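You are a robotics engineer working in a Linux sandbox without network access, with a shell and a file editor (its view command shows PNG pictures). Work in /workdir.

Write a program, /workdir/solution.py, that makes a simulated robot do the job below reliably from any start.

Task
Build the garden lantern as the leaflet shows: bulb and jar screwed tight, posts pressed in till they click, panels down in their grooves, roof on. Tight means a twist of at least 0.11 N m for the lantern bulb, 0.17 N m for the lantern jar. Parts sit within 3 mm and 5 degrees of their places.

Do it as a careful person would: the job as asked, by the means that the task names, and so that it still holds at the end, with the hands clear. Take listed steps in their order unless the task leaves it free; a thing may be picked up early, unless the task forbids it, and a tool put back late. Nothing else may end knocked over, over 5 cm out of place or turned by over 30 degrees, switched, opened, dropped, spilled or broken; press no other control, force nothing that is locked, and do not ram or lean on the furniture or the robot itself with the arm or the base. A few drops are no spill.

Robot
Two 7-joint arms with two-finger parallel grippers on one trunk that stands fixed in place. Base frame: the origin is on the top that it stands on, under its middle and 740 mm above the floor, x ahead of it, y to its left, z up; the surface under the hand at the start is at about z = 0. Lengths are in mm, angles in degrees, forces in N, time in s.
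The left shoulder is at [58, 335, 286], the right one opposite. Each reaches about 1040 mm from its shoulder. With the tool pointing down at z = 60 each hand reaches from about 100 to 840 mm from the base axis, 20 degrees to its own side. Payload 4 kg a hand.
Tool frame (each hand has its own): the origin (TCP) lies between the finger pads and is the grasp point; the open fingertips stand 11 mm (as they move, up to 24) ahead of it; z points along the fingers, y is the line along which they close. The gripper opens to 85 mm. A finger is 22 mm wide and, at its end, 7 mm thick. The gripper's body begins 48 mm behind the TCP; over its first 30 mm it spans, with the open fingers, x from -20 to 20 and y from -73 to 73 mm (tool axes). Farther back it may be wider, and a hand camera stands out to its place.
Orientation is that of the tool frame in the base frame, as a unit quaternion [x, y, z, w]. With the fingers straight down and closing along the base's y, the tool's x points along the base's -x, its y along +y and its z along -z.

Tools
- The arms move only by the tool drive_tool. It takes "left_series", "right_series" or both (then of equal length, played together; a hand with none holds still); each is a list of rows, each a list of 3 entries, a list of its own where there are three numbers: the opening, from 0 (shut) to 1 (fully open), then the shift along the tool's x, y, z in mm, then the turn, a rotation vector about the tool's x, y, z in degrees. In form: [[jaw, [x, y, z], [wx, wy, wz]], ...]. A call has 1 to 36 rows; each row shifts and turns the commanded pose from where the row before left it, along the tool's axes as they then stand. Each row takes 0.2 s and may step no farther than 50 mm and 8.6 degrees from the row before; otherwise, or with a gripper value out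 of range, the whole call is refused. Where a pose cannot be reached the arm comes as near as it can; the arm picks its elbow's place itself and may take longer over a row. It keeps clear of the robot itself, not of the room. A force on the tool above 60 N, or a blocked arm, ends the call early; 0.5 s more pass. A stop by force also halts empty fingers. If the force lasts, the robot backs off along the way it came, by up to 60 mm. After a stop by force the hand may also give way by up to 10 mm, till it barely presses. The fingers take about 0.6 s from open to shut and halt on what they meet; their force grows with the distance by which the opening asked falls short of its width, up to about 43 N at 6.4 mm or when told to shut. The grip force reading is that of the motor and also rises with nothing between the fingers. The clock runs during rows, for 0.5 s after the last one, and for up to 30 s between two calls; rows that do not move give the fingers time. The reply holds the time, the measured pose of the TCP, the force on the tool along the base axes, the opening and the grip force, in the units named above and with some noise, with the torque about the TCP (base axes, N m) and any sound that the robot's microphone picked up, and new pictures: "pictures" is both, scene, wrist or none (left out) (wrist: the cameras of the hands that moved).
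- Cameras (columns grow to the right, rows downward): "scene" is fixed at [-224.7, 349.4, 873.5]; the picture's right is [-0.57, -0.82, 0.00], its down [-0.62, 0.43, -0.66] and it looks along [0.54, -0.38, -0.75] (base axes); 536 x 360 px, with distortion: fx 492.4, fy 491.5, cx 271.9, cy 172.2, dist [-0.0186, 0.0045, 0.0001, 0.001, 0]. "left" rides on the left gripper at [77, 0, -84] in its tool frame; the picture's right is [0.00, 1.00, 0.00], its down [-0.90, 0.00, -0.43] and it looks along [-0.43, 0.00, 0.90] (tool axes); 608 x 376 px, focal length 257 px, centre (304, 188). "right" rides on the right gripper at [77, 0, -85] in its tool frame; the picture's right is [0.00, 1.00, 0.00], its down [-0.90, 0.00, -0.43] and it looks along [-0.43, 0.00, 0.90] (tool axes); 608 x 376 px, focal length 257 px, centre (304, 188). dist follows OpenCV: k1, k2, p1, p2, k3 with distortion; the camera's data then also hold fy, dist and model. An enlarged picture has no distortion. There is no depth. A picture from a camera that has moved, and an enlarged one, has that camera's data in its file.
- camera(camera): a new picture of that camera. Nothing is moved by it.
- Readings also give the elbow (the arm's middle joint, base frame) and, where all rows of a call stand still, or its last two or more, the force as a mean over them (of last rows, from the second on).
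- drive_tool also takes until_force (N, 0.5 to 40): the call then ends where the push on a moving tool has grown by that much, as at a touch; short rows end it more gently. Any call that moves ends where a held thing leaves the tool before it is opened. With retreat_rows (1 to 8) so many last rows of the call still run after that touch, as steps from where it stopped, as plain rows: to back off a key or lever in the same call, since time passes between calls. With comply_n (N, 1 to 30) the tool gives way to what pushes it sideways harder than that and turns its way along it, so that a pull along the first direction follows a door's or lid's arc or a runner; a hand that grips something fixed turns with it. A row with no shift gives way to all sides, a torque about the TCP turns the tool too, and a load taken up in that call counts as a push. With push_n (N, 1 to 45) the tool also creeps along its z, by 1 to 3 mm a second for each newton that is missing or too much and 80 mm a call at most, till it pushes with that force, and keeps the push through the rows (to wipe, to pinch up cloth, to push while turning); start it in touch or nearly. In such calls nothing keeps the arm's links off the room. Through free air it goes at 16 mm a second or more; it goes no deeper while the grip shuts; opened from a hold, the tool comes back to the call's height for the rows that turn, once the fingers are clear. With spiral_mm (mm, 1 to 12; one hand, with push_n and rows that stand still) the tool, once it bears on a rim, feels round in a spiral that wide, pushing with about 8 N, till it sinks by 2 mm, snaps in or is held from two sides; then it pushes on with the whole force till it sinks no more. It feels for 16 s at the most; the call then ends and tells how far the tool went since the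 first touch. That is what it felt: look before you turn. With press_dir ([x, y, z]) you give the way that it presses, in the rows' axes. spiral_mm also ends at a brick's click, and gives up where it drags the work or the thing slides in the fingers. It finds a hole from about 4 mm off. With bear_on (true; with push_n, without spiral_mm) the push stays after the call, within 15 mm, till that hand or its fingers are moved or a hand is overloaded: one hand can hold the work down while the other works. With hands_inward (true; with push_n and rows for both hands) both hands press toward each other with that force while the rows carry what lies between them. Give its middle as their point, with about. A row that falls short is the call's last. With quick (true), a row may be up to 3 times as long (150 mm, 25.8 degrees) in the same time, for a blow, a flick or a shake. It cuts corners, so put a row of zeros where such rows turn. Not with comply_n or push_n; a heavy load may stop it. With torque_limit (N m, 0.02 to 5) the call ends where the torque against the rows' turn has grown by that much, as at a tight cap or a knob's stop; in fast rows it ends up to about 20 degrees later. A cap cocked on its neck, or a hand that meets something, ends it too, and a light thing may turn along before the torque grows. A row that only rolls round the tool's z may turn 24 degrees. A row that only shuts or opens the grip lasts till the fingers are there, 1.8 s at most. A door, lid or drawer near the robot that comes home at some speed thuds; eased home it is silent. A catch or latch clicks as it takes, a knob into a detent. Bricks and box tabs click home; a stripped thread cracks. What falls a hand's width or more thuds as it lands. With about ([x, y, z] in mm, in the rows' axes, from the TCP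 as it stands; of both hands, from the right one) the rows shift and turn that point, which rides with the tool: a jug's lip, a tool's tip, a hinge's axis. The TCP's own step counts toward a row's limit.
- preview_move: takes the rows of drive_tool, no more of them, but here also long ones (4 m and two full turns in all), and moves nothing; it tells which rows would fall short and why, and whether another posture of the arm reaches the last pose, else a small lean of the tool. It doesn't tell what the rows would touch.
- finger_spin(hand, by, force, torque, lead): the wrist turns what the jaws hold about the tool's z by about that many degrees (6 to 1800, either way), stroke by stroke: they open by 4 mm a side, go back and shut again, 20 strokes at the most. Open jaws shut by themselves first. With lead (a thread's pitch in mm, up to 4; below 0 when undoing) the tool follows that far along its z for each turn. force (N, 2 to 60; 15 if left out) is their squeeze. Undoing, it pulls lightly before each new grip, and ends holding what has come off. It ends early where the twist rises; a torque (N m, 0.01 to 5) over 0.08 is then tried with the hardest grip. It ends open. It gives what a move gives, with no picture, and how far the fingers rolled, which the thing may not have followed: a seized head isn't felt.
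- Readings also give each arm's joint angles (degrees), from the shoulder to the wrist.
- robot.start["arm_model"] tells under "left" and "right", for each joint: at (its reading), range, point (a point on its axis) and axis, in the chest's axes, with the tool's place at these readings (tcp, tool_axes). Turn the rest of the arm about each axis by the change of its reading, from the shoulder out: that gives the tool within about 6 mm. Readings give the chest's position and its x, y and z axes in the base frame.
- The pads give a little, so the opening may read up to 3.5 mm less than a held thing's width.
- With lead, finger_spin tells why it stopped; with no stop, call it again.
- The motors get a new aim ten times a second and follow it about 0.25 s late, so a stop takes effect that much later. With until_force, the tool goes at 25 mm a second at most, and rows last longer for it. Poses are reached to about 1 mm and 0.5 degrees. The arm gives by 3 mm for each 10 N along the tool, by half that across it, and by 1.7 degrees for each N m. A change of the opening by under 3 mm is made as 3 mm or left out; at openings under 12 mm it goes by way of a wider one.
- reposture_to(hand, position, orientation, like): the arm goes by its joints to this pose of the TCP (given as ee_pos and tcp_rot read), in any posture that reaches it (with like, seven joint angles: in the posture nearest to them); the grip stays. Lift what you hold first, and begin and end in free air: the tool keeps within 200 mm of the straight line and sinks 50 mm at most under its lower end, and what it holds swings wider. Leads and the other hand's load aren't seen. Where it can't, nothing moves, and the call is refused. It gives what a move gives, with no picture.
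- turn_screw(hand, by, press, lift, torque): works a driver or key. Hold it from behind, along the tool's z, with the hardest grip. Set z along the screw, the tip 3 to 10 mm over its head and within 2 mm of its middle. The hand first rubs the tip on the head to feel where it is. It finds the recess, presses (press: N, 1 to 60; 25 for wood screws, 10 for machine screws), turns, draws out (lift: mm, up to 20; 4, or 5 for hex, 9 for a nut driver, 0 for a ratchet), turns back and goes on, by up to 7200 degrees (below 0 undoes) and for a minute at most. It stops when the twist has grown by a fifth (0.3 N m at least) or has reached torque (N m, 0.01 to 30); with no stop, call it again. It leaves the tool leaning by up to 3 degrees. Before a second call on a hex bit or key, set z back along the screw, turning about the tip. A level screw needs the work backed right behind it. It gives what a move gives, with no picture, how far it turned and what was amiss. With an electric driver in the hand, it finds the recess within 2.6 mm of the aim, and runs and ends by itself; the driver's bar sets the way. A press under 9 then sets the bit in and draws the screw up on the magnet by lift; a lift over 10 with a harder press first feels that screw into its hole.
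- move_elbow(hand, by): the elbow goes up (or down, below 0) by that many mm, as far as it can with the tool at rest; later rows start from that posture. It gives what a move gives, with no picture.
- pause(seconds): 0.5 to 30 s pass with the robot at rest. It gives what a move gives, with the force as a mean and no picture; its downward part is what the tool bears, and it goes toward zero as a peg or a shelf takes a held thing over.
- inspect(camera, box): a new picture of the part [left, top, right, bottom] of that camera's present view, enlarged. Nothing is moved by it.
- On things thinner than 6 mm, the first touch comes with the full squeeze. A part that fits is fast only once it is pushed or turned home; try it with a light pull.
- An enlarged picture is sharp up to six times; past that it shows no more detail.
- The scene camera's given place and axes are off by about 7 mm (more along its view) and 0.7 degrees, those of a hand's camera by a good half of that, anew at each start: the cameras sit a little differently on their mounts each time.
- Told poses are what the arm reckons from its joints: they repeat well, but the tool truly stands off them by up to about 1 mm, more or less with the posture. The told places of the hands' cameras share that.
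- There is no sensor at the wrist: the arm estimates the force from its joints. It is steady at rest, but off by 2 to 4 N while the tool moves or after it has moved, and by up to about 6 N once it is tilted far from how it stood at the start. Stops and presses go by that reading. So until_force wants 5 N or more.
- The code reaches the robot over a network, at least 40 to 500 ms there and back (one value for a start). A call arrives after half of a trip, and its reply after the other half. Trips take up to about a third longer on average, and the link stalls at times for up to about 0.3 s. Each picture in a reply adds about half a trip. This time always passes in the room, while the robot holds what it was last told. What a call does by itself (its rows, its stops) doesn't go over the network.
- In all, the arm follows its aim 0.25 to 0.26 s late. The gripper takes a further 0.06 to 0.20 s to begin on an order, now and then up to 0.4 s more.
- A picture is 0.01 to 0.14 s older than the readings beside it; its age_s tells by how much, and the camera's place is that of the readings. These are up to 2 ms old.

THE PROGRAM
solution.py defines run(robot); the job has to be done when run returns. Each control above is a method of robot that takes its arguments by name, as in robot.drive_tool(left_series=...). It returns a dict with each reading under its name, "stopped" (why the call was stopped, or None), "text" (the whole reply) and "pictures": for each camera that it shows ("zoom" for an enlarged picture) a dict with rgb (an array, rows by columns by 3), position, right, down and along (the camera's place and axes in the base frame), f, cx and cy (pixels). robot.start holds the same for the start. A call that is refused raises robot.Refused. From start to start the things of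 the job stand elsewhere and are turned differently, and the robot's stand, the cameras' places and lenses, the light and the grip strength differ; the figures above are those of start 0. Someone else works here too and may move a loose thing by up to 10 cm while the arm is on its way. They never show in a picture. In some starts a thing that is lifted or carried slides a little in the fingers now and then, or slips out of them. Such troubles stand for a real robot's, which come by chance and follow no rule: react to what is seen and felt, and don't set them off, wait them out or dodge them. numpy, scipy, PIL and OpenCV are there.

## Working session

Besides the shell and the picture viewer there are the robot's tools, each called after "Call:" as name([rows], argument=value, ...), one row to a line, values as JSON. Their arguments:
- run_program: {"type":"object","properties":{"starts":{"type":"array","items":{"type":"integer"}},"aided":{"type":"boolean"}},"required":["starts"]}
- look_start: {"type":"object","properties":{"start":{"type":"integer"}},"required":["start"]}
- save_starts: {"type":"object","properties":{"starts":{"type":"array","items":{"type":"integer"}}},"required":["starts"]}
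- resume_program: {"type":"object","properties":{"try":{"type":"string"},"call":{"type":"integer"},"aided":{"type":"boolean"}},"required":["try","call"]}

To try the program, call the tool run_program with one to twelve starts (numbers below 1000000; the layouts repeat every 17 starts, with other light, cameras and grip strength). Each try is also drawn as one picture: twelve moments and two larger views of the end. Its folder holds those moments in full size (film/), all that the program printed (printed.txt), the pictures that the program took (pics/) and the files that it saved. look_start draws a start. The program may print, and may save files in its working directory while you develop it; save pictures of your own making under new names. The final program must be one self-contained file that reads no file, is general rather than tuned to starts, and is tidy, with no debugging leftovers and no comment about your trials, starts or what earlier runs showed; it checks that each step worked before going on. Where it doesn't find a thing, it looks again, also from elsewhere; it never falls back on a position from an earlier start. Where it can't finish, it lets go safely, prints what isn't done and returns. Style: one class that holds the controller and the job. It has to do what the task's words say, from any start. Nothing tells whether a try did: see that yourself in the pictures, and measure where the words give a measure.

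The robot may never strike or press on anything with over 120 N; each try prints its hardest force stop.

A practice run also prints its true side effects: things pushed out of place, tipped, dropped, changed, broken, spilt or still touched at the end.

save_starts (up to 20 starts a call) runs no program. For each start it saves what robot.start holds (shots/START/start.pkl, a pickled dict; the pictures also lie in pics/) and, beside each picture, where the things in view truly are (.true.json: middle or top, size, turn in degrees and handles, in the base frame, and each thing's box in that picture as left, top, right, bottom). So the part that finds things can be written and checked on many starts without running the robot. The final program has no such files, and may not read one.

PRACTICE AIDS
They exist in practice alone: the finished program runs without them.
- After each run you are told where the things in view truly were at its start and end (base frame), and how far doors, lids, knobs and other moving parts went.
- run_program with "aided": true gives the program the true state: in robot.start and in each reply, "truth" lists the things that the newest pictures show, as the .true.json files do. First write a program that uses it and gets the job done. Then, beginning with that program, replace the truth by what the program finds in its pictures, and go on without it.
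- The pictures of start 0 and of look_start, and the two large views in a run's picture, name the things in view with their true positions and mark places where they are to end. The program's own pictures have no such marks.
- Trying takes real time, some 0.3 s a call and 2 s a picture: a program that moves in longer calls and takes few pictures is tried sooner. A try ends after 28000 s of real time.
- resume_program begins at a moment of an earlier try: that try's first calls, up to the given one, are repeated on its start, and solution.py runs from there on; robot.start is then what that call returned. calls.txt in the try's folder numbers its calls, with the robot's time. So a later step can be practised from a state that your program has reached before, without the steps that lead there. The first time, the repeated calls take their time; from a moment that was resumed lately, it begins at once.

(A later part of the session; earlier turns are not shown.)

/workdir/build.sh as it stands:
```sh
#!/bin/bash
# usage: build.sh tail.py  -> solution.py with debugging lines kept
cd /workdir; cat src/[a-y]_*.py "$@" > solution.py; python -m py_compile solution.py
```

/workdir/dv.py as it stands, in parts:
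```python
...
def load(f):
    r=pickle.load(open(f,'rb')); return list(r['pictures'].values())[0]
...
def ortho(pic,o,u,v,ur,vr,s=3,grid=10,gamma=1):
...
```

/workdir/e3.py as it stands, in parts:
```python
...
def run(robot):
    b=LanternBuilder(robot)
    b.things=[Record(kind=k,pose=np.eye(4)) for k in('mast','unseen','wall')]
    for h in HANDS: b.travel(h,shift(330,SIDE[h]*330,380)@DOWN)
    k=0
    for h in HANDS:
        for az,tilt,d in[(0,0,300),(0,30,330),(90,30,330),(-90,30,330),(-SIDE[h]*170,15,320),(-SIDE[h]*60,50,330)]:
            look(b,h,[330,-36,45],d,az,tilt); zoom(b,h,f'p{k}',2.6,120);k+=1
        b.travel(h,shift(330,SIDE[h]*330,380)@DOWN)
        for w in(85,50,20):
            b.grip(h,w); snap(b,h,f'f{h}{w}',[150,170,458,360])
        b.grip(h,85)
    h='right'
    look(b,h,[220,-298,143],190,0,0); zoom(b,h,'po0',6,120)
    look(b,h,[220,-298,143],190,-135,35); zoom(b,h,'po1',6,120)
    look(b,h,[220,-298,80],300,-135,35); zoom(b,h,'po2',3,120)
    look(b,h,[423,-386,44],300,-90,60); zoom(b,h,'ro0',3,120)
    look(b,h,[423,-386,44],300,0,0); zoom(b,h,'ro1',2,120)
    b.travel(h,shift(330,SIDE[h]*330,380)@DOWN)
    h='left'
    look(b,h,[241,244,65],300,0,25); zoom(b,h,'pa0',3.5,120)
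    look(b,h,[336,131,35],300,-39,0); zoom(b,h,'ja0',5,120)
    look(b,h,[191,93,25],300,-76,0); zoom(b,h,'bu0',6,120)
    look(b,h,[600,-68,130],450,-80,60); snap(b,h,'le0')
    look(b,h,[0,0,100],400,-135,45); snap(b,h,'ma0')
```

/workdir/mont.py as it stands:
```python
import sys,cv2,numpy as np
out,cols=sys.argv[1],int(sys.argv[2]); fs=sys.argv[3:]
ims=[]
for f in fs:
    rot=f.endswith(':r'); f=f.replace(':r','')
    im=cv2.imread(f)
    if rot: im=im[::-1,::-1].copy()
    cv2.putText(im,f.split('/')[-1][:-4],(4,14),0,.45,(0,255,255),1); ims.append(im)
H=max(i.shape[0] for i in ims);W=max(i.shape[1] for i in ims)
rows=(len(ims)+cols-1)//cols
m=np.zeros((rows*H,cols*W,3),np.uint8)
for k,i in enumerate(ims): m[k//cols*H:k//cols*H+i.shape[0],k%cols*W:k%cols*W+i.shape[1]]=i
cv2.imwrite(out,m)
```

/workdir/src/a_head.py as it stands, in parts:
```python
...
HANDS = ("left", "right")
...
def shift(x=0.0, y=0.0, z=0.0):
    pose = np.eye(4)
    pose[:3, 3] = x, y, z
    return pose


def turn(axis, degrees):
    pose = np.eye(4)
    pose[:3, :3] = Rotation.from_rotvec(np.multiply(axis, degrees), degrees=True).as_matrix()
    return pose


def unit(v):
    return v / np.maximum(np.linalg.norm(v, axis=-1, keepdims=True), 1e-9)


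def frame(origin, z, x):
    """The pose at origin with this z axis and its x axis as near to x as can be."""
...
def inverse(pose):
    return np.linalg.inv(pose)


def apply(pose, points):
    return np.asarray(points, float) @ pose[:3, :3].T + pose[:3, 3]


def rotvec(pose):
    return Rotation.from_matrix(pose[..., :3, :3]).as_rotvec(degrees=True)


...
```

Call:
run_program(starts=[0], aided=true)

```text
start 0: the program crashed; ended at 43 s after 20 calls; force stops 0; side effects: none; picture: runs/005_start0/film.png
truly, at the start (base frame, mm): lantern plinth middle [330.0, -36.0, 40.0], turned 95.0 degrees; pierced panel middle [241.0, 244.0, 65.0], turned -95.0 degrees; pierced panel middle [301.0, 239.0, 65.0], turned -95.0 degrees; pierced panel middle [361.0, 234.0, 65.0], turned -95.0 degrees; pierced panel middle [420.0, 229.0, 65.0], turned -95.0 degrees; lantern roof middle [423.0, -386.0, 44.0], turned -106.0 degrees; lantern bulb middle [191.0, 93.0, 25.0], turned -166.0 degrees; lantern jar middle [336.0, 131.0, 35.0], turned 51.0 degrees; grooved post middle [218.0, -244.0, 77.0], turned -88.0 degrees; grooved post middle [220.0, -298.0, 77.0], turned -88.0 degrees; grooved post middle [222.0, -352.0, 77.0], turned -88.0 degrees; grooved post middle [224.0, -406.0, 77.0], turned -88.0 degrees; lantern leaflet middle [601.0, -68.0, 133.0], turned -91.0 degrees; panel board middle [327.0, 192.0, 16.0], turned -95.0 degrees; post board middle [316.0, -322.0, 14.0], turned -88.0 degrees
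truly, at the end (base frame, mm): lantern plinth middle [330.0, -36.0, 40.0], turned 95.0 degrees; pierced panel middle [241.0, 244.0, 65.0], turned -95.0 degrees; pierced panel middle [301.0, 239.0, 65.0], turned -95.0 degrees; pierced panel middle [361.0, 234.0, 65.0], turned -95.0 degrees; pierced panel middle [420.0, 229.0, 65.0], turned -95.0 degrees; lantern roof middle [423.0, -386.0, 44.0], turned -106.0 degrees; lantern bulb middle [191.0, 93.0, 25.0], turned -166.0 degrees; lantern jar middle [336.0, 131.0, 35.0], turned 51.0 degrees; grooved post middle [218.0, -244.0, 77.0], turned -88.0 degrees; grooved post middle [220.0, -298.0, 77.0], turned -88.0 degrees; grooved post middle [222.0, -352.0, 77.0], turned -88.0 degrees; grooved post middle [224.0, -406.0, 77.0], turned -88.0 degrees; lantern leaflet middle [601.0, -68.0, 133.0], turned -91.0 degrees; panel board middle [327.0, 192.0, 16.0], turned -95.0 degrees; post board middle [316.0, -322.0, 14.0], turned -88.0 degrees
   swing left [-0. -0. -0.  0.  0. -0. -0.] None
   swing left [ 2.  2. -1. -0.  2.  1. -3.] None
left 0 0 [388. -36. 249.] err [ 0.3  0.  -0.1] [-0.1 -0.1 -0.2] [ 14.4  46.2 -62.8  72.   30.8  87.3 107.8] 11.1 rt 2.1
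left 0 30 [263. -36. 276.] err [ 0.2 -0.1  0.5] [ 0.1 -0.1 -0.1] [ 30.3  23.1 -61.6 100.4  42.5  73.3  75.6] 13.2 rt 1.3
left 90 30 [ 330. -103.  276.] err [-0.1  0.4  0.3] [ 0.1  0.1 -0.1] [ 51.1  46.7 -32.3  50.4  28.2 107.1  15.2] 16.9 rt 2.3
left -90 30 [330.  31. 276.] err [ 0.4  0.4 -0.1] [ 0.1 -0.1 -0.1] [ -18.6   52.8 -108.2  107.6   51.4   73.2  173.4] 23.2 rt 3.6
   swing left [-0. -1.  1. -0. -1. -1.  1.] None
   swing left [-0. -1.  1. -0. -1. -1.  1.] None
   swing left [-0. -2.  2.  0. -2. -2.  2.] None
   swing left [-0. -2.  3.  0. -3. -2.  2.] None
   swing left [ 1. -3.  4.  0. -3. -2.  3.] None
   swing left [ 1. -3.  4.  0. -3. -2.  3.] None
left -170 15 [332. -36. 276.] err [-0.1  0.   0.2] [-0.3  0.   0.1] [ 12.4  40.4 -71.4  81.6  33.1  84.2 -92.2] 42.4 rt 12.9
Traceback (most recent call last):
  File "solution.py", line 386, in run
    look(b,h,[330,-36,45],d,az,tilt); zoom(b,h,f'p{k}',2.6,120);k+=1
    ~~~~^^^^^^^^^^^^^^^^^^^^^^^^^^^^
  File "solution.py", line 377, in look
    b.travel(h,T)
    ~~~~~~~~^^^^^
  File "solution.py", line 317, in travel
    raise RuntimeError(f"the {hand} hand finds no way to {poses[0][:3, 3].round()}")
RuntimeError: the left hand finds no way to [259.  87. 239.]
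```

```bash
cd /workdir; sed -i 's/^    b.travel(h,T)$/    try: b.travel(h,T)\n    except RuntimeError as e: print("FAIL",e)/; s/(-SIDE\[h\]\*60,50,330)/(-SIDE[h]*85,50,330)/' e3.py; sed -i "/print('   swing'/d" src/c_arm.py; ./build.sh e3.py
```

```text
(no output)
```

Call:
run_program(starts=[0], aided=true)

```text
start 0: the program ran to its end; ended at 157 s after 90 calls; force stops 0; side effects: none; picture: runs/006_start0/film.png
truly, at the start (base frame, mm): lantern plinth middle [330.0, -36.0, 40.0], turned 95.0 degrees; pierced panel middle [241.0, 244.0, 65.0], turned -95.0 degrees; pierced panel middle [301.0, 239.0, 65.0], turned -95.0 degrees; pierced panel middle [361.0, 234.0, 65.0], turned -95.0 degrees; pierced panel middle [420.0, 229.0, 65.0], turned -95.0 degrees; lantern roof middle [423.0, -386.0, 44.0], turned -106.0 degrees; lantern bulb middle [191.0, 93.0, 25.0], turned -166.0 degrees; lantern jar middle [336.0, 131.0, 35.0], turned 51.0 degrees; grooved post middle [218.0, -244.0, 77.0], turned -88.0 degrees; grooved post middle [220.0, -298.0, 77.0], turned -88.0 degrees; grooved post middle [222.0, -352.0, 77.0], turned -88.0 degrees; grooved post middle [224.0, -406.0, 77.0], turned -88.0 degrees; lantern leaflet middle [601.0, -68.0, 133.0], turned -91.0 degrees; panel board middle [327.0, 192.0, 16.0], turned -95.0 degrees; post board middle [316.0, -322.0, 14.0], turned -88.0 degrees
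truly, at the end (base frame, mm): lantern plinth middle [330.0, -36.0, 40.0], turned 95.0 degrees; pierced panel middle [241.0, 244.0, 65.0], turned -95.0 degrees; pierced panel middle [301.0, 239.0, 65.0], turned -95.0 degrees; pierced panel middle [361.0, 234.0, 65.0], turned -95.0 degrees; pierced panel middle [420.0, 229.0, 65.0], turned -95.0 degrees; lantern roof middle [423.0, -386.0, 44.0], turned -106.0 degrees; lantern bulb middle [191.0, 93.0, 25.0], turned -166.0 degrees; lantern jar middle [336.0, 131.0, 35.0], turned 51.0 degrees; grooved post middle [218.0, -244.0, 77.0], turned -88.0 degrees; grooved post middle [220.0, -298.0, 77.0], turned -88.0 degrees; grooved post middle [222.0, -352.0, 77.0], turned -88.0 degrees; grooved post middle [224.0, -406.0, 77.0], turned -88.0 degrees; post board middle [316.0, -322.0, 14.0], turned -88.0 degrees; panel board middle [327.0, 192.0, 16.0], turned -95.0 degrees
330. -103.  276.] err [ 0.1  0.5 -0. ] [-0.   0.   0.3] [ 50.8  47.  -33.   50.2  28.6 107.3  15.3] 16.9 rt 2.1
left -90 30 [330.  31. 276.] err [ 0.   0.2 -0.3] [-0.1  0.  -0.1] [  32.     6.8   -3.9  109.   -19.4   53.8 -115.6] 27.1 rt 5.4
left -170 15 [332. -36. 276.] err [0.3 0.1 0.3] [-0.  -0.1  0. ] [ 39.6  24.4 -16.   82.3   2.   76.3 -64.8] 30.6 rt 1.8
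left -85 50 [318. 106. 239.] err [-0.  -0.1 -0.3] [-0.  -0.2  0.1] [  4.3   3.8  -1.6 133.3 -55.6  50.  -60.8] 34.3 rt 1.9
right 0 0 [388. -36. 249.] err [ 0.  -0.1 -0.1] [ 0.1 -0.1  0. ] [  3.4  40.2 -62.8  82.5  26.6  82.8 114.1] 53.7 rt 1.6
right 0 30 [263. -36. 276.] err [ 0.3 -0.7 -0. ] [-0.1  0.1  0.2] [ 13.5  11.1 -66.3 111.1  33.3  64.4  85.9] 55.9 rt 1.2
right 90 30 [ 330. -103.  276.] err [ 0.   0.  -0.1] [-0.1 -0.1 -0.1] [  -0.6    2.9  -25.4  113.8  -20.4   56.8 -104.3] 69.8 rt 7.8
right -90 30 [330.  31. 276.] err [ 0. -0. -0.] [ 0.   0.  -0.3] [ 48.   35.6 -22.4  68.5  20.1  97.   20.7] 89.2 rt 10.9
right 170 15 [332. -36. 276.] err [ 0.1 -0.1  0.2] [0.1 0.  0.1] [ 41.2  16.5  -3.3  93.   -3.4  73.4 -53.4] 93.3 rt 2.1
right 85 50 [ 318. -178.  239.] err [ 0.2 -0.3 -0. ] [0.  0.  0.1] [  6.2   3.7  18.4 133.3 -48.7  60.3 -51.2] 97.0 rt 2.0
right 0 0 [ 279. -298.  237.] err [-0.9 -0.4  0. ] [ 0.1 -0.1  0.1] [102.2 -17.3  81.6 122.4  14.3  70.3 151.6] 119.8 rt 1.1
right -135 35 [ 224. -294.  254.] err [-0.2  0.2 -0.1] [-0. -0. -0.] [ 71.8   2.9  48.1 121.1   6.9  80.4  19.1] 125.0 rt 2.7
right -135 35 [ 269. -249.  280.] err [ 0.1 -0.1 -0. ] [-0. -0. -0.] [ 73.1  11.6  52.  108.7   1.3  87.   24.9] 126.5 rt 0.8
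right -90 60 [ 423. -238.  196.] err [ 0.   0.4 -0.9] [ 0.1 -0.2 -0.2] [66.4 43.8 39.7 96.1 16.6 75.9 53.2] 129.2 rt 1.5
right 0 0 [ 481. -386.  248.] err [-0.1  0.2  0.3] [ 0.2 -0.  -0.1] [130.5 -51.   94.7  86.5  45.2  96.9 145.1] 136.6 rt 4.4
left 0 25 [207. 244. 274.] err [-0.5  0.4 -0.4] [-0.  -0.1 -0.2] [  82.   -29.6   13.9  133.8 -157.9  -71.   -76.3] 141.1 rt 1.3
left -39 0 [381.  95. 239.] err [-0.2 -0.3 -0.3] [0.  0.1 0.2] [   1.5   34.7  -57.8   89.8 -153.9  -81.8  -23.8] 147.5 rt 3.9
left -76 0 [205.  37. 229.] err [-0.4  0.2  0. ] [-0.1 -0.2 -0.1] [  18.4   30.2  -68.8  104.2 -153.   -76.4  -20.2] 149.8 rt 1.3
left -80 60 [552. 206. 356.] err [ 0.2  0.3 -0.3] [ 0.   0.  -0.1] [ -52.2   65.1 -104.5   86.1 -147.1  -66.    42.4] 153.4 rt 1.9
left -135 45 [124. 124. 355.] err [-0.3  0.2 -0.1] [-0.2 -0.1 -0.2] [ -31.    58.6 -137.5  118.5 -156.9  -75.5   23.8] 156.9 rt 2.0
```

```bash
cd /workdir; cd runs/006_start0; python ../../mont.py ../../v/a.png 3 p5.png:r fright85.png fright20.png po0.png po1.png:r ro0.png:r ja0.png le0.png:r ma0.png:r
```

```text
(no output)
```

View /workdir/v/a.png

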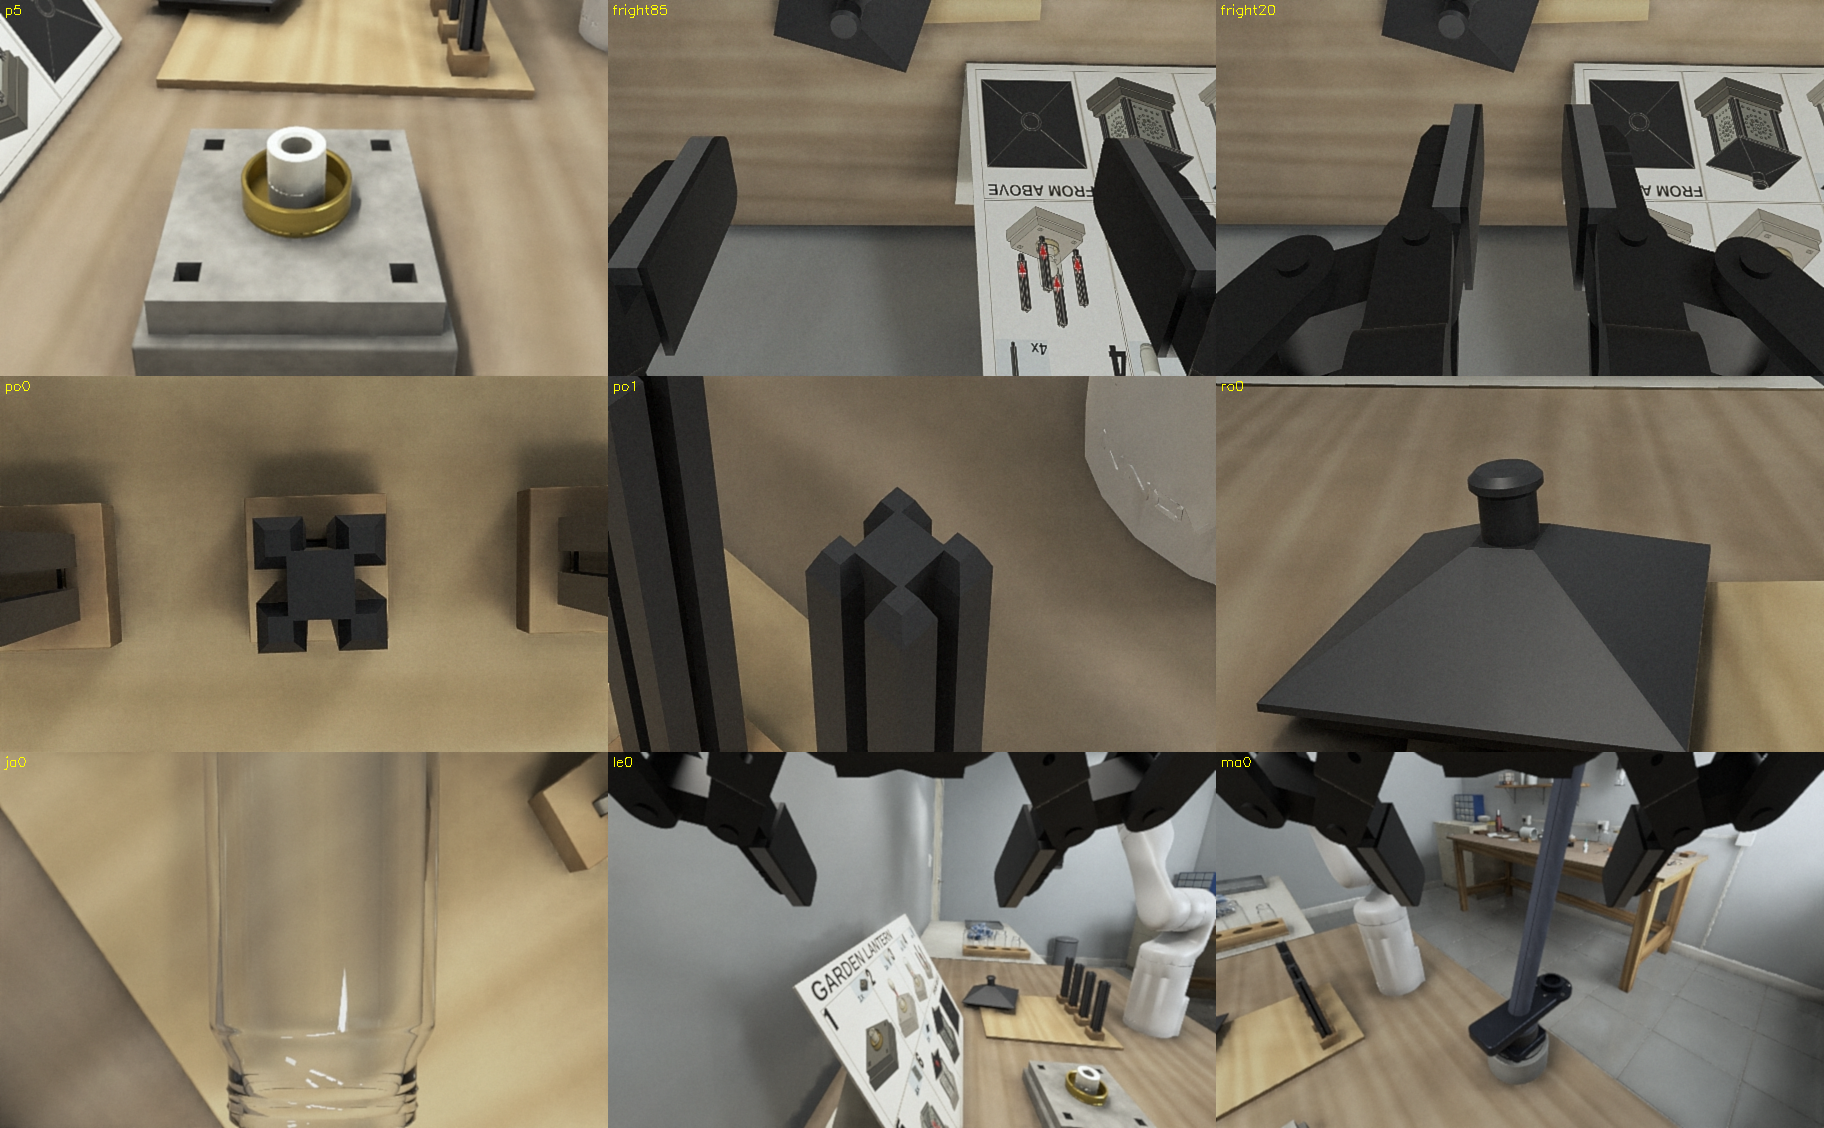

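```bash
cd /workdir; cat > cal0.py <<'E'
exec(open('src/a_head.py').read())
import pickle,glob
from scipy.optimize import least_squares
from dv import *
def told(p):
    T=shift(*p['position']);T[:3,:3]=Rotation.from_matrix(np.column_stack([p['right'],p['down'],p['along']])).as_matrix();return T
def tool(n,h):
    T=shift(*n[h+'_ee_pos']);T[:3,:3]=Rotation.from_quat(n[h+'_tcp_rot']).as_matrix();return T
def mk(x): return shift(*x[:3])@turn(x[3:6],1)
def pr(p,C,P):
    c=apply(inverse(C),P); return c[...,:2]/c[...,2:]*p['f']+[p['cx'],p['cy']]
if __name__=='__main__':
  for s in range(6):
    st=pickle.load(open(f'shots/{s}/start.pkl','rb'))
    for h in HANDS:
        N=inverse(tool(st,h))@told(st['pictures'][h]); print(s,h,N[:3,3],rotvec(inverse(frame([0,0,0],Z,Y))@N),st['pictures'][h]['f'],end=' | ')
    print()
V=[]
for k in range(12):
    r=pickle.load(open(f'runs/006_start0/p{k}.pkl','rb'));p=r['pictures']['zoom'];h=HANDS[k//6]
    N=inverse(tool(r['now'],h))@told(p)
    if __name__=='__main__':print(N[:3,3],rotvec(inverse(frame([0,0,0],Z,Y))@N),p['f'],p['cx'],p['cy'])
    V.append((h,p,told(p),ndimage.gaussian_filter(p['rgb'].mean(2),.7)))
def model(x):
    pitch,hw,top,rs,hs=x
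    P=[];N=[];pol=[]
    for k in range(4):
        A=turn(Z,90*k)
        for j in range(4):
            Bm=A@shift(pitch,pitch)@turn(Z,90*j)
            for t in(-2.5,0,2.5):P.append(apply(Bm,[hw,t,0]));N.append(Bm[:3,:2].T);pol.append(1)
        for t in np.linspace(-50,50,6):P.append(apply(A,[top,t,0]));N.append(A[:3,:2].T);pol.append(0)
    return np.array(P),np.array(N),np.array(pol)
x=np.r_[np.zeros(12),330,-36,44,5,45,5,60,12,35]
def pts(x,i):
    h,p,C,g=V[i];P,N,pol=model(x[16:]);O=shift(*x[12:15])@turn(Z,x[15]);C=C@mk(x[:6] if h=='left' else x[6:12])
    u=pr(p,C,apply(O,P));t=unit(pr(p,C,apply(O,P+N[:,1]))-u);n=t[:,::-1]*[1,-1];n*=np.sign(((pr(p,C,apply(O,P+N[:,0]))-u)*n).sum(1))[:,None]
    return u,n,pol,np.linalg.norm(apply(O,P)-C[:3,3],axis=1)/p['f']
for rng in(16,12,8,4,3,3):
    M=[]
    for i in range(12):
        u,n,pol,sc=pts(x,i);d=np.arange(-rng,rng+.01,.1)
        q=u[:,None]+d[:,None]*n[:,None]-.5
        g=np.gradient(ndimage.map_coordinates(V[i][3],[q[...,1],q[...,0]],order=3,mode='nearest'),axis=1)*10
        g=np.where(pol[:,None]==0,abs(g),g);M.append((u+d[g.argmax(1)][:,None]*n,n,(g.max(1)>4)*np.where(pol==0,.3,1),sc))
    def res(x): return np.concatenate([((pts(x,i)[0]-m)*n).sum(1)*w*sc for i,(m,n,w,sc) in enumerate(M)])
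    x=least_squares(res,x,loss='cauchy',f_scale=rng/10,max_nfev=8).x
print(x[:6],x[6:12],x[12:],np.median(abs(res(x))))
for i,(m,n,w,sc) in enumerate(M):
    r=((pts(x,i)[0]-m)*n).sum(1)*sc;k=w==1;o=np.linalg.lstsq(n[k],r[k],rcond=None)[0];print(i,o,np.median(abs(r[k]-n[k]@o)).round(2))
pickle.dump(x,open('cal0.pkl','wb'))
E
time python cal0.py
```

```text
0 left [ 76.77  -0.7  -83.75] [-25.57   0.02   0.05] 257.4 | 0 right [ 76.83  -0.03 -85.75] [-25.43  -0.02   0.05] 257.4 | 
1 left [ 76.53  -0.7  -84.35] [-25.45   0.     0.04] 257.4 | 1 right [ 77.1   0.1 -85. ] [-25.52   0.03   0.  ] 257.4 | 
2 left [ 76.03  -0.15 -84.15] [-25.44  -0.02   0.08] 257.4 | 2 right [ 76.83   0.1  -85.45] [-25.41   0.06   0.04] 257.4 | 
3 left [ 77.2  -0.2 -84.4] [-25.52  -0.05  -0.05] 257.4 | 3 right [ 76.7  -0.1 -85.1] [-25.52  -0.09  -0.04] 257.4 | 
4 left [ 76.27   0.3  -83.95] [-25.57  -0.06   0.01] 257.4 | 4 right [ 76.8  -0.2 -85.6] [-25.52  -0.03  -0.01] 257.4 | 
5 left [ 76.07   0.65 -84.05] [-25.53  -0.04   0.08] 257.4 | 5 right [ 76.9   0.  -85.4] [-25.49  -0.04   0.07] 257.4 | 
[ 76.98  -0.52 -84.31] [-25.5   -0.02   0.01] 667.6 305.3 365.6
[ 76.62  -0.22 -83.82] [-25.46  -0.13   0.08] 667.6 305.3 365.6
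[ 78.12  -0.59 -84.31] [-25.5   -0.09  -0.03] 667.6 305.3 365.6
[ 76.65   0.62 -83.67] [-25.43  -0.06   0.1 ] 667.6 305.3 365.6
[ 77.85   0.78 -83.9 ] [-25.55  -0.04   0.03] 667.6 305.3 365.6
[ 76.72   0.55 -83.77] [-25.4   -0.09   0.05] 667.6 305.3 365.6
[ 77.05   0.02 -85.25] [-25.45   0.09   0.02] 667.6 305.3 365.6
[ 76.71   0.28 -85.35] [-25.53   0.01   0.12] 667.6 305.3 365.6
[ 76.38   0.36 -85.39] [-25.47  -0.1   -0.  ] 667.6 305.3 365.6
[ 76.76  -0.12 -85.42] [-25.45  -0.01   0.07] 667.6 305.3 365.6
[ 76.72  -0.01 -85.56] [-25.56  -0.04  -0.04] 667.6 305.3 365.6
[ 76.09  -0.39 -85.13] [-25.48  -0.04  -0.04] 667.6 305.3 365.6
[-0.42  5.11 -2.63 -0.44 -0.58 -0.08] [-1.77 -2.47  1.13 -0.03  0.05  0.28] [329.48 -35.7   46.84   4.31  44.97   5.22  59.91  12.    35.  ] 0.15503203799151494
0 [0.09 0.14] 0.06
1 [0.19 0.22] 0.11
2 [-0.35  1.07] 0.23
3 [-0.17 -0.34] 0.1
4 [-1.35 -0.41] 0.07
5 [ 0.21 -0.05] 0.11
6 [-0.24 -0.07] 0.08
7 [-0.29 -0.14] 0.11
8 [ 0.25 -0.23] 0.1
9 [-0.05  0.31] 0.11
10 [0.09 0.1 ] 0.07
11 [0.89 0.07] 0.2
real	0m4.385s
user	0m5.929s
sys	0m0.203s
```

```bash
cd /workdir; sed -i 's/V.append((h,p,told(p),/C=told(p);C[:3,3]=r["now"][h+"_ee_pos"];C=C@turn(X,25.5)@inverse(frame([0,0,0],Z,Y))@frame([77,0,-85],Z,Y)@turn(X,-25.5)\n    V.append((h,p,C,/' cal0.py; python cal0.py | tail -13
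```

```text
[-3.06  5.01 -1.2  -0.31 -0.12 -0.33] [-1.6  -3.29  1.2  -0.2   0.13 -0.11] [329.63 -35.73  46.23   4.73  44.98   5.23  59.94  12.    35.  ] 0.13804758369628112
0 [0.09 0.7 ] 0.09
1 [0.05 0.72] 0.14
2 [-0.81 -0.07] 0.08
3 [ 0.88 -0.08] 0.12
4 [-0.09 -1.22] 0.15
5 [ 1.19 -0.1 ] 0.11
6 [-0.14 -0.13] 0.06
7 [-0.13 -0.1 ] 0.08
8 [ 0.29 -0.1 ] 0.06
9 [-0.14  0.07] 0.07
10 [0.02 0.11] 0.04
11 [0.3 0.3] 0.12
```

```bash
cd /workdir; sed -i 's/x=np.r_\[np.zeros(12),330,-36,44,5,45,5,60,12,35\]/x=np.r_[np.zeros(12),330,-36,44,5,45,5,60,0,0,0]/; s/pitch,hw,top,rs,hs=x/pitch,hw,top=x[:3]/; s/O=shift(\*x\[12:15\])@/O=shift(*x[12:15]+x[19:22]*(h=="left"))@/' cal0.py; python cal0.py | tail -13
```

```text
[-3.18  4.21 -1.23 -0.4  -0.08 -0.4 ] [-1.25 -2.4   1.53 -0.01  0.09 -0.2 ] [329.8  -35.66  45.81   4.8   45.     5.22  59.95  -1.07  -0.18   0.17] 0.08003062501259252
0 [-0.02  0.01] 0.05
1 [-0.05 -0.02] 0.1
2 [ 0.13 -0.04] 0.09
3 [-0.09  0.14] 0.07
4 [-0.16 -0.06] 0.07
5 [ 0.25 -0.03] 0.08
6 [-0.11  0.11] 0.08
7 [-0.07 -0.03] 0.06
8 [ 0.12 -0.11] 0.07
9 [ 0.04 -0.08] 0.1
10 [-0.09 -0.04] 0.08
11 [0.13 0.17] 0.06
```

```bash
cd /workdir; cat > meas.py <<'E'
exec(open('src/a_head.py').read())
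import pickle
from dv import *
x=pickle.load(open('cal0.pkl','rb'))
def L(n,h,d='runs/006_start0/'):
    r=pickle.load(open(d+n+'.pkl','rb'));p=dict(list(r['pictures'].values())[0])
    C=shift(*r['now'][h+'_ee_pos']-x[19:22]*(h=='left'));C[:3,:3]=np.column_stack([p['right'],p['down'],p['along']])
    k=x[:6] if h=='left' else x[6:12]
    C=C@turn(X,25.5)@inverse(frame([0,0,0],Z,Y))@frame([77,0,-85],Z,Y)@turn(X,-25.5)@shift(*k[:3])@turn(k[3:6],1)
    p.update(position=C[:3,3],right=C[:3,0],down=C[:3,1],along=C[:3,2]);return p
def ray(p,u,v): return unit(p['along']+p['right']*(u-p['cx'])/p['f']+p['down']*(v-p['cy'])/p['f'])
def hit(p,u,v,z=0,n=Z):
    d=ray(p,u,v);return p['position']+d*(z-p['position']@n)/(d@n)
def dirv(a): return turn(Z,a)[:3,0]
if __name__=='__main__':
    p=L('p11','right');a=ortho(p,[329.8,-35.66,0],Y,-Z,(-75,75),(-100,10),s=4)
    a2=ortho(p,[329.8,-35.66,0],X,-Z,(-40,40),(-100,-30),s=7,grid=5)
    b=ortho(L('bu0','left'),[191,93,24.5],dirv(-76),dirv(14),(-40,40),(-25,25),s=7,grid=5)
    j=ortho(L('ja0','left'),[336,131,35],dirv(-39),dirv(51),(-55,55),(-35,35),s=5,grid=5)
    po=ortho(L('po0','right'),[220,-298,143],dirv(2),dirv(92),(-14,14),(-14,14),s=15,grid=2,gamma=.6)
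    pa=ortho(L('pa0','left'),[241,244,0],dirv(85),-Z,(-60,60),(-130,0),s=4)
    for n,i in zip('abcdef',(a,a2,b,j,po,pa)):cv2.imwrite(f'v/m{n}.png',i)
    p=L('le0','left')
    for u,v in[(795,986),(905,913),(962,1018)]:
        uu,vv=608-(u-608),376-(v-752);print('leaf',hit(p,uu,vv,142,Y),hit(p,uu,vv,-278,Y))
    p=L('ma0','left')
    for u,v in[(1470,1030),(1492,1050),(1572,990),(1555,975),(1522,1012),(1562,790),(1517,1083),(1490,1060),(1548,1066)]:
        uu,vv=608-(u-1216),376-(v-752);print('mast',hit(p,uu,vv,0,Y),hit(p,uu,vv,0),hit(p,uu,vv,100))
E
python meas.py; python mont.py v/a.png 3 v/m[a-f].png
```

```text
leaf [658.65 142.   265.7 ] [ 964.2  -278.     53.09]
leaf [566.03 142.   329.3 ] [ 651.86 -278.    267.6 ]
leaf [522.3  142.   251.54] [ 504.37 -278.      5.34]
mast [ 83.43   0.   127.85] [  25.25 -102.11    0.  ] [ 70.76 -22.24 100.  ]
mast [51.76  0.   61.6 ] [ 23.44 -39.1    0.  ] [ 69.42  24.38 100.  ]
mast [-147.77    0.     57.  ] [-208.36  -35.68    0.  ] [-102.08   26.91  100.  ]
mast [-87.16   0.   124.65] [-225.05  -98.34    0.  ] [-114.43  -19.45  100.  ]
mast [-9.59  0.   94.34] [-77.82 -66.65   0.  ] [ -5.5   4.  100. ]
mast [-68.33   0.   391.58] [14570.99 11171.9      0.  ] [10832.49  8318.89   100.  ]
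mast [  0.67  -0.   -75.5 ] [33.42 33.64  0.  ] [ 76.8   78.19 100.  ]
mast [56.6   0.   43.74] [ 38.16 -26.31   0.  ] [ 80.31  33.84 100.  ]
mast [ -91.91    0.   -119.26] [-22.74  48.52   0.  ] [ 35.25  89.2  100.  ]
```

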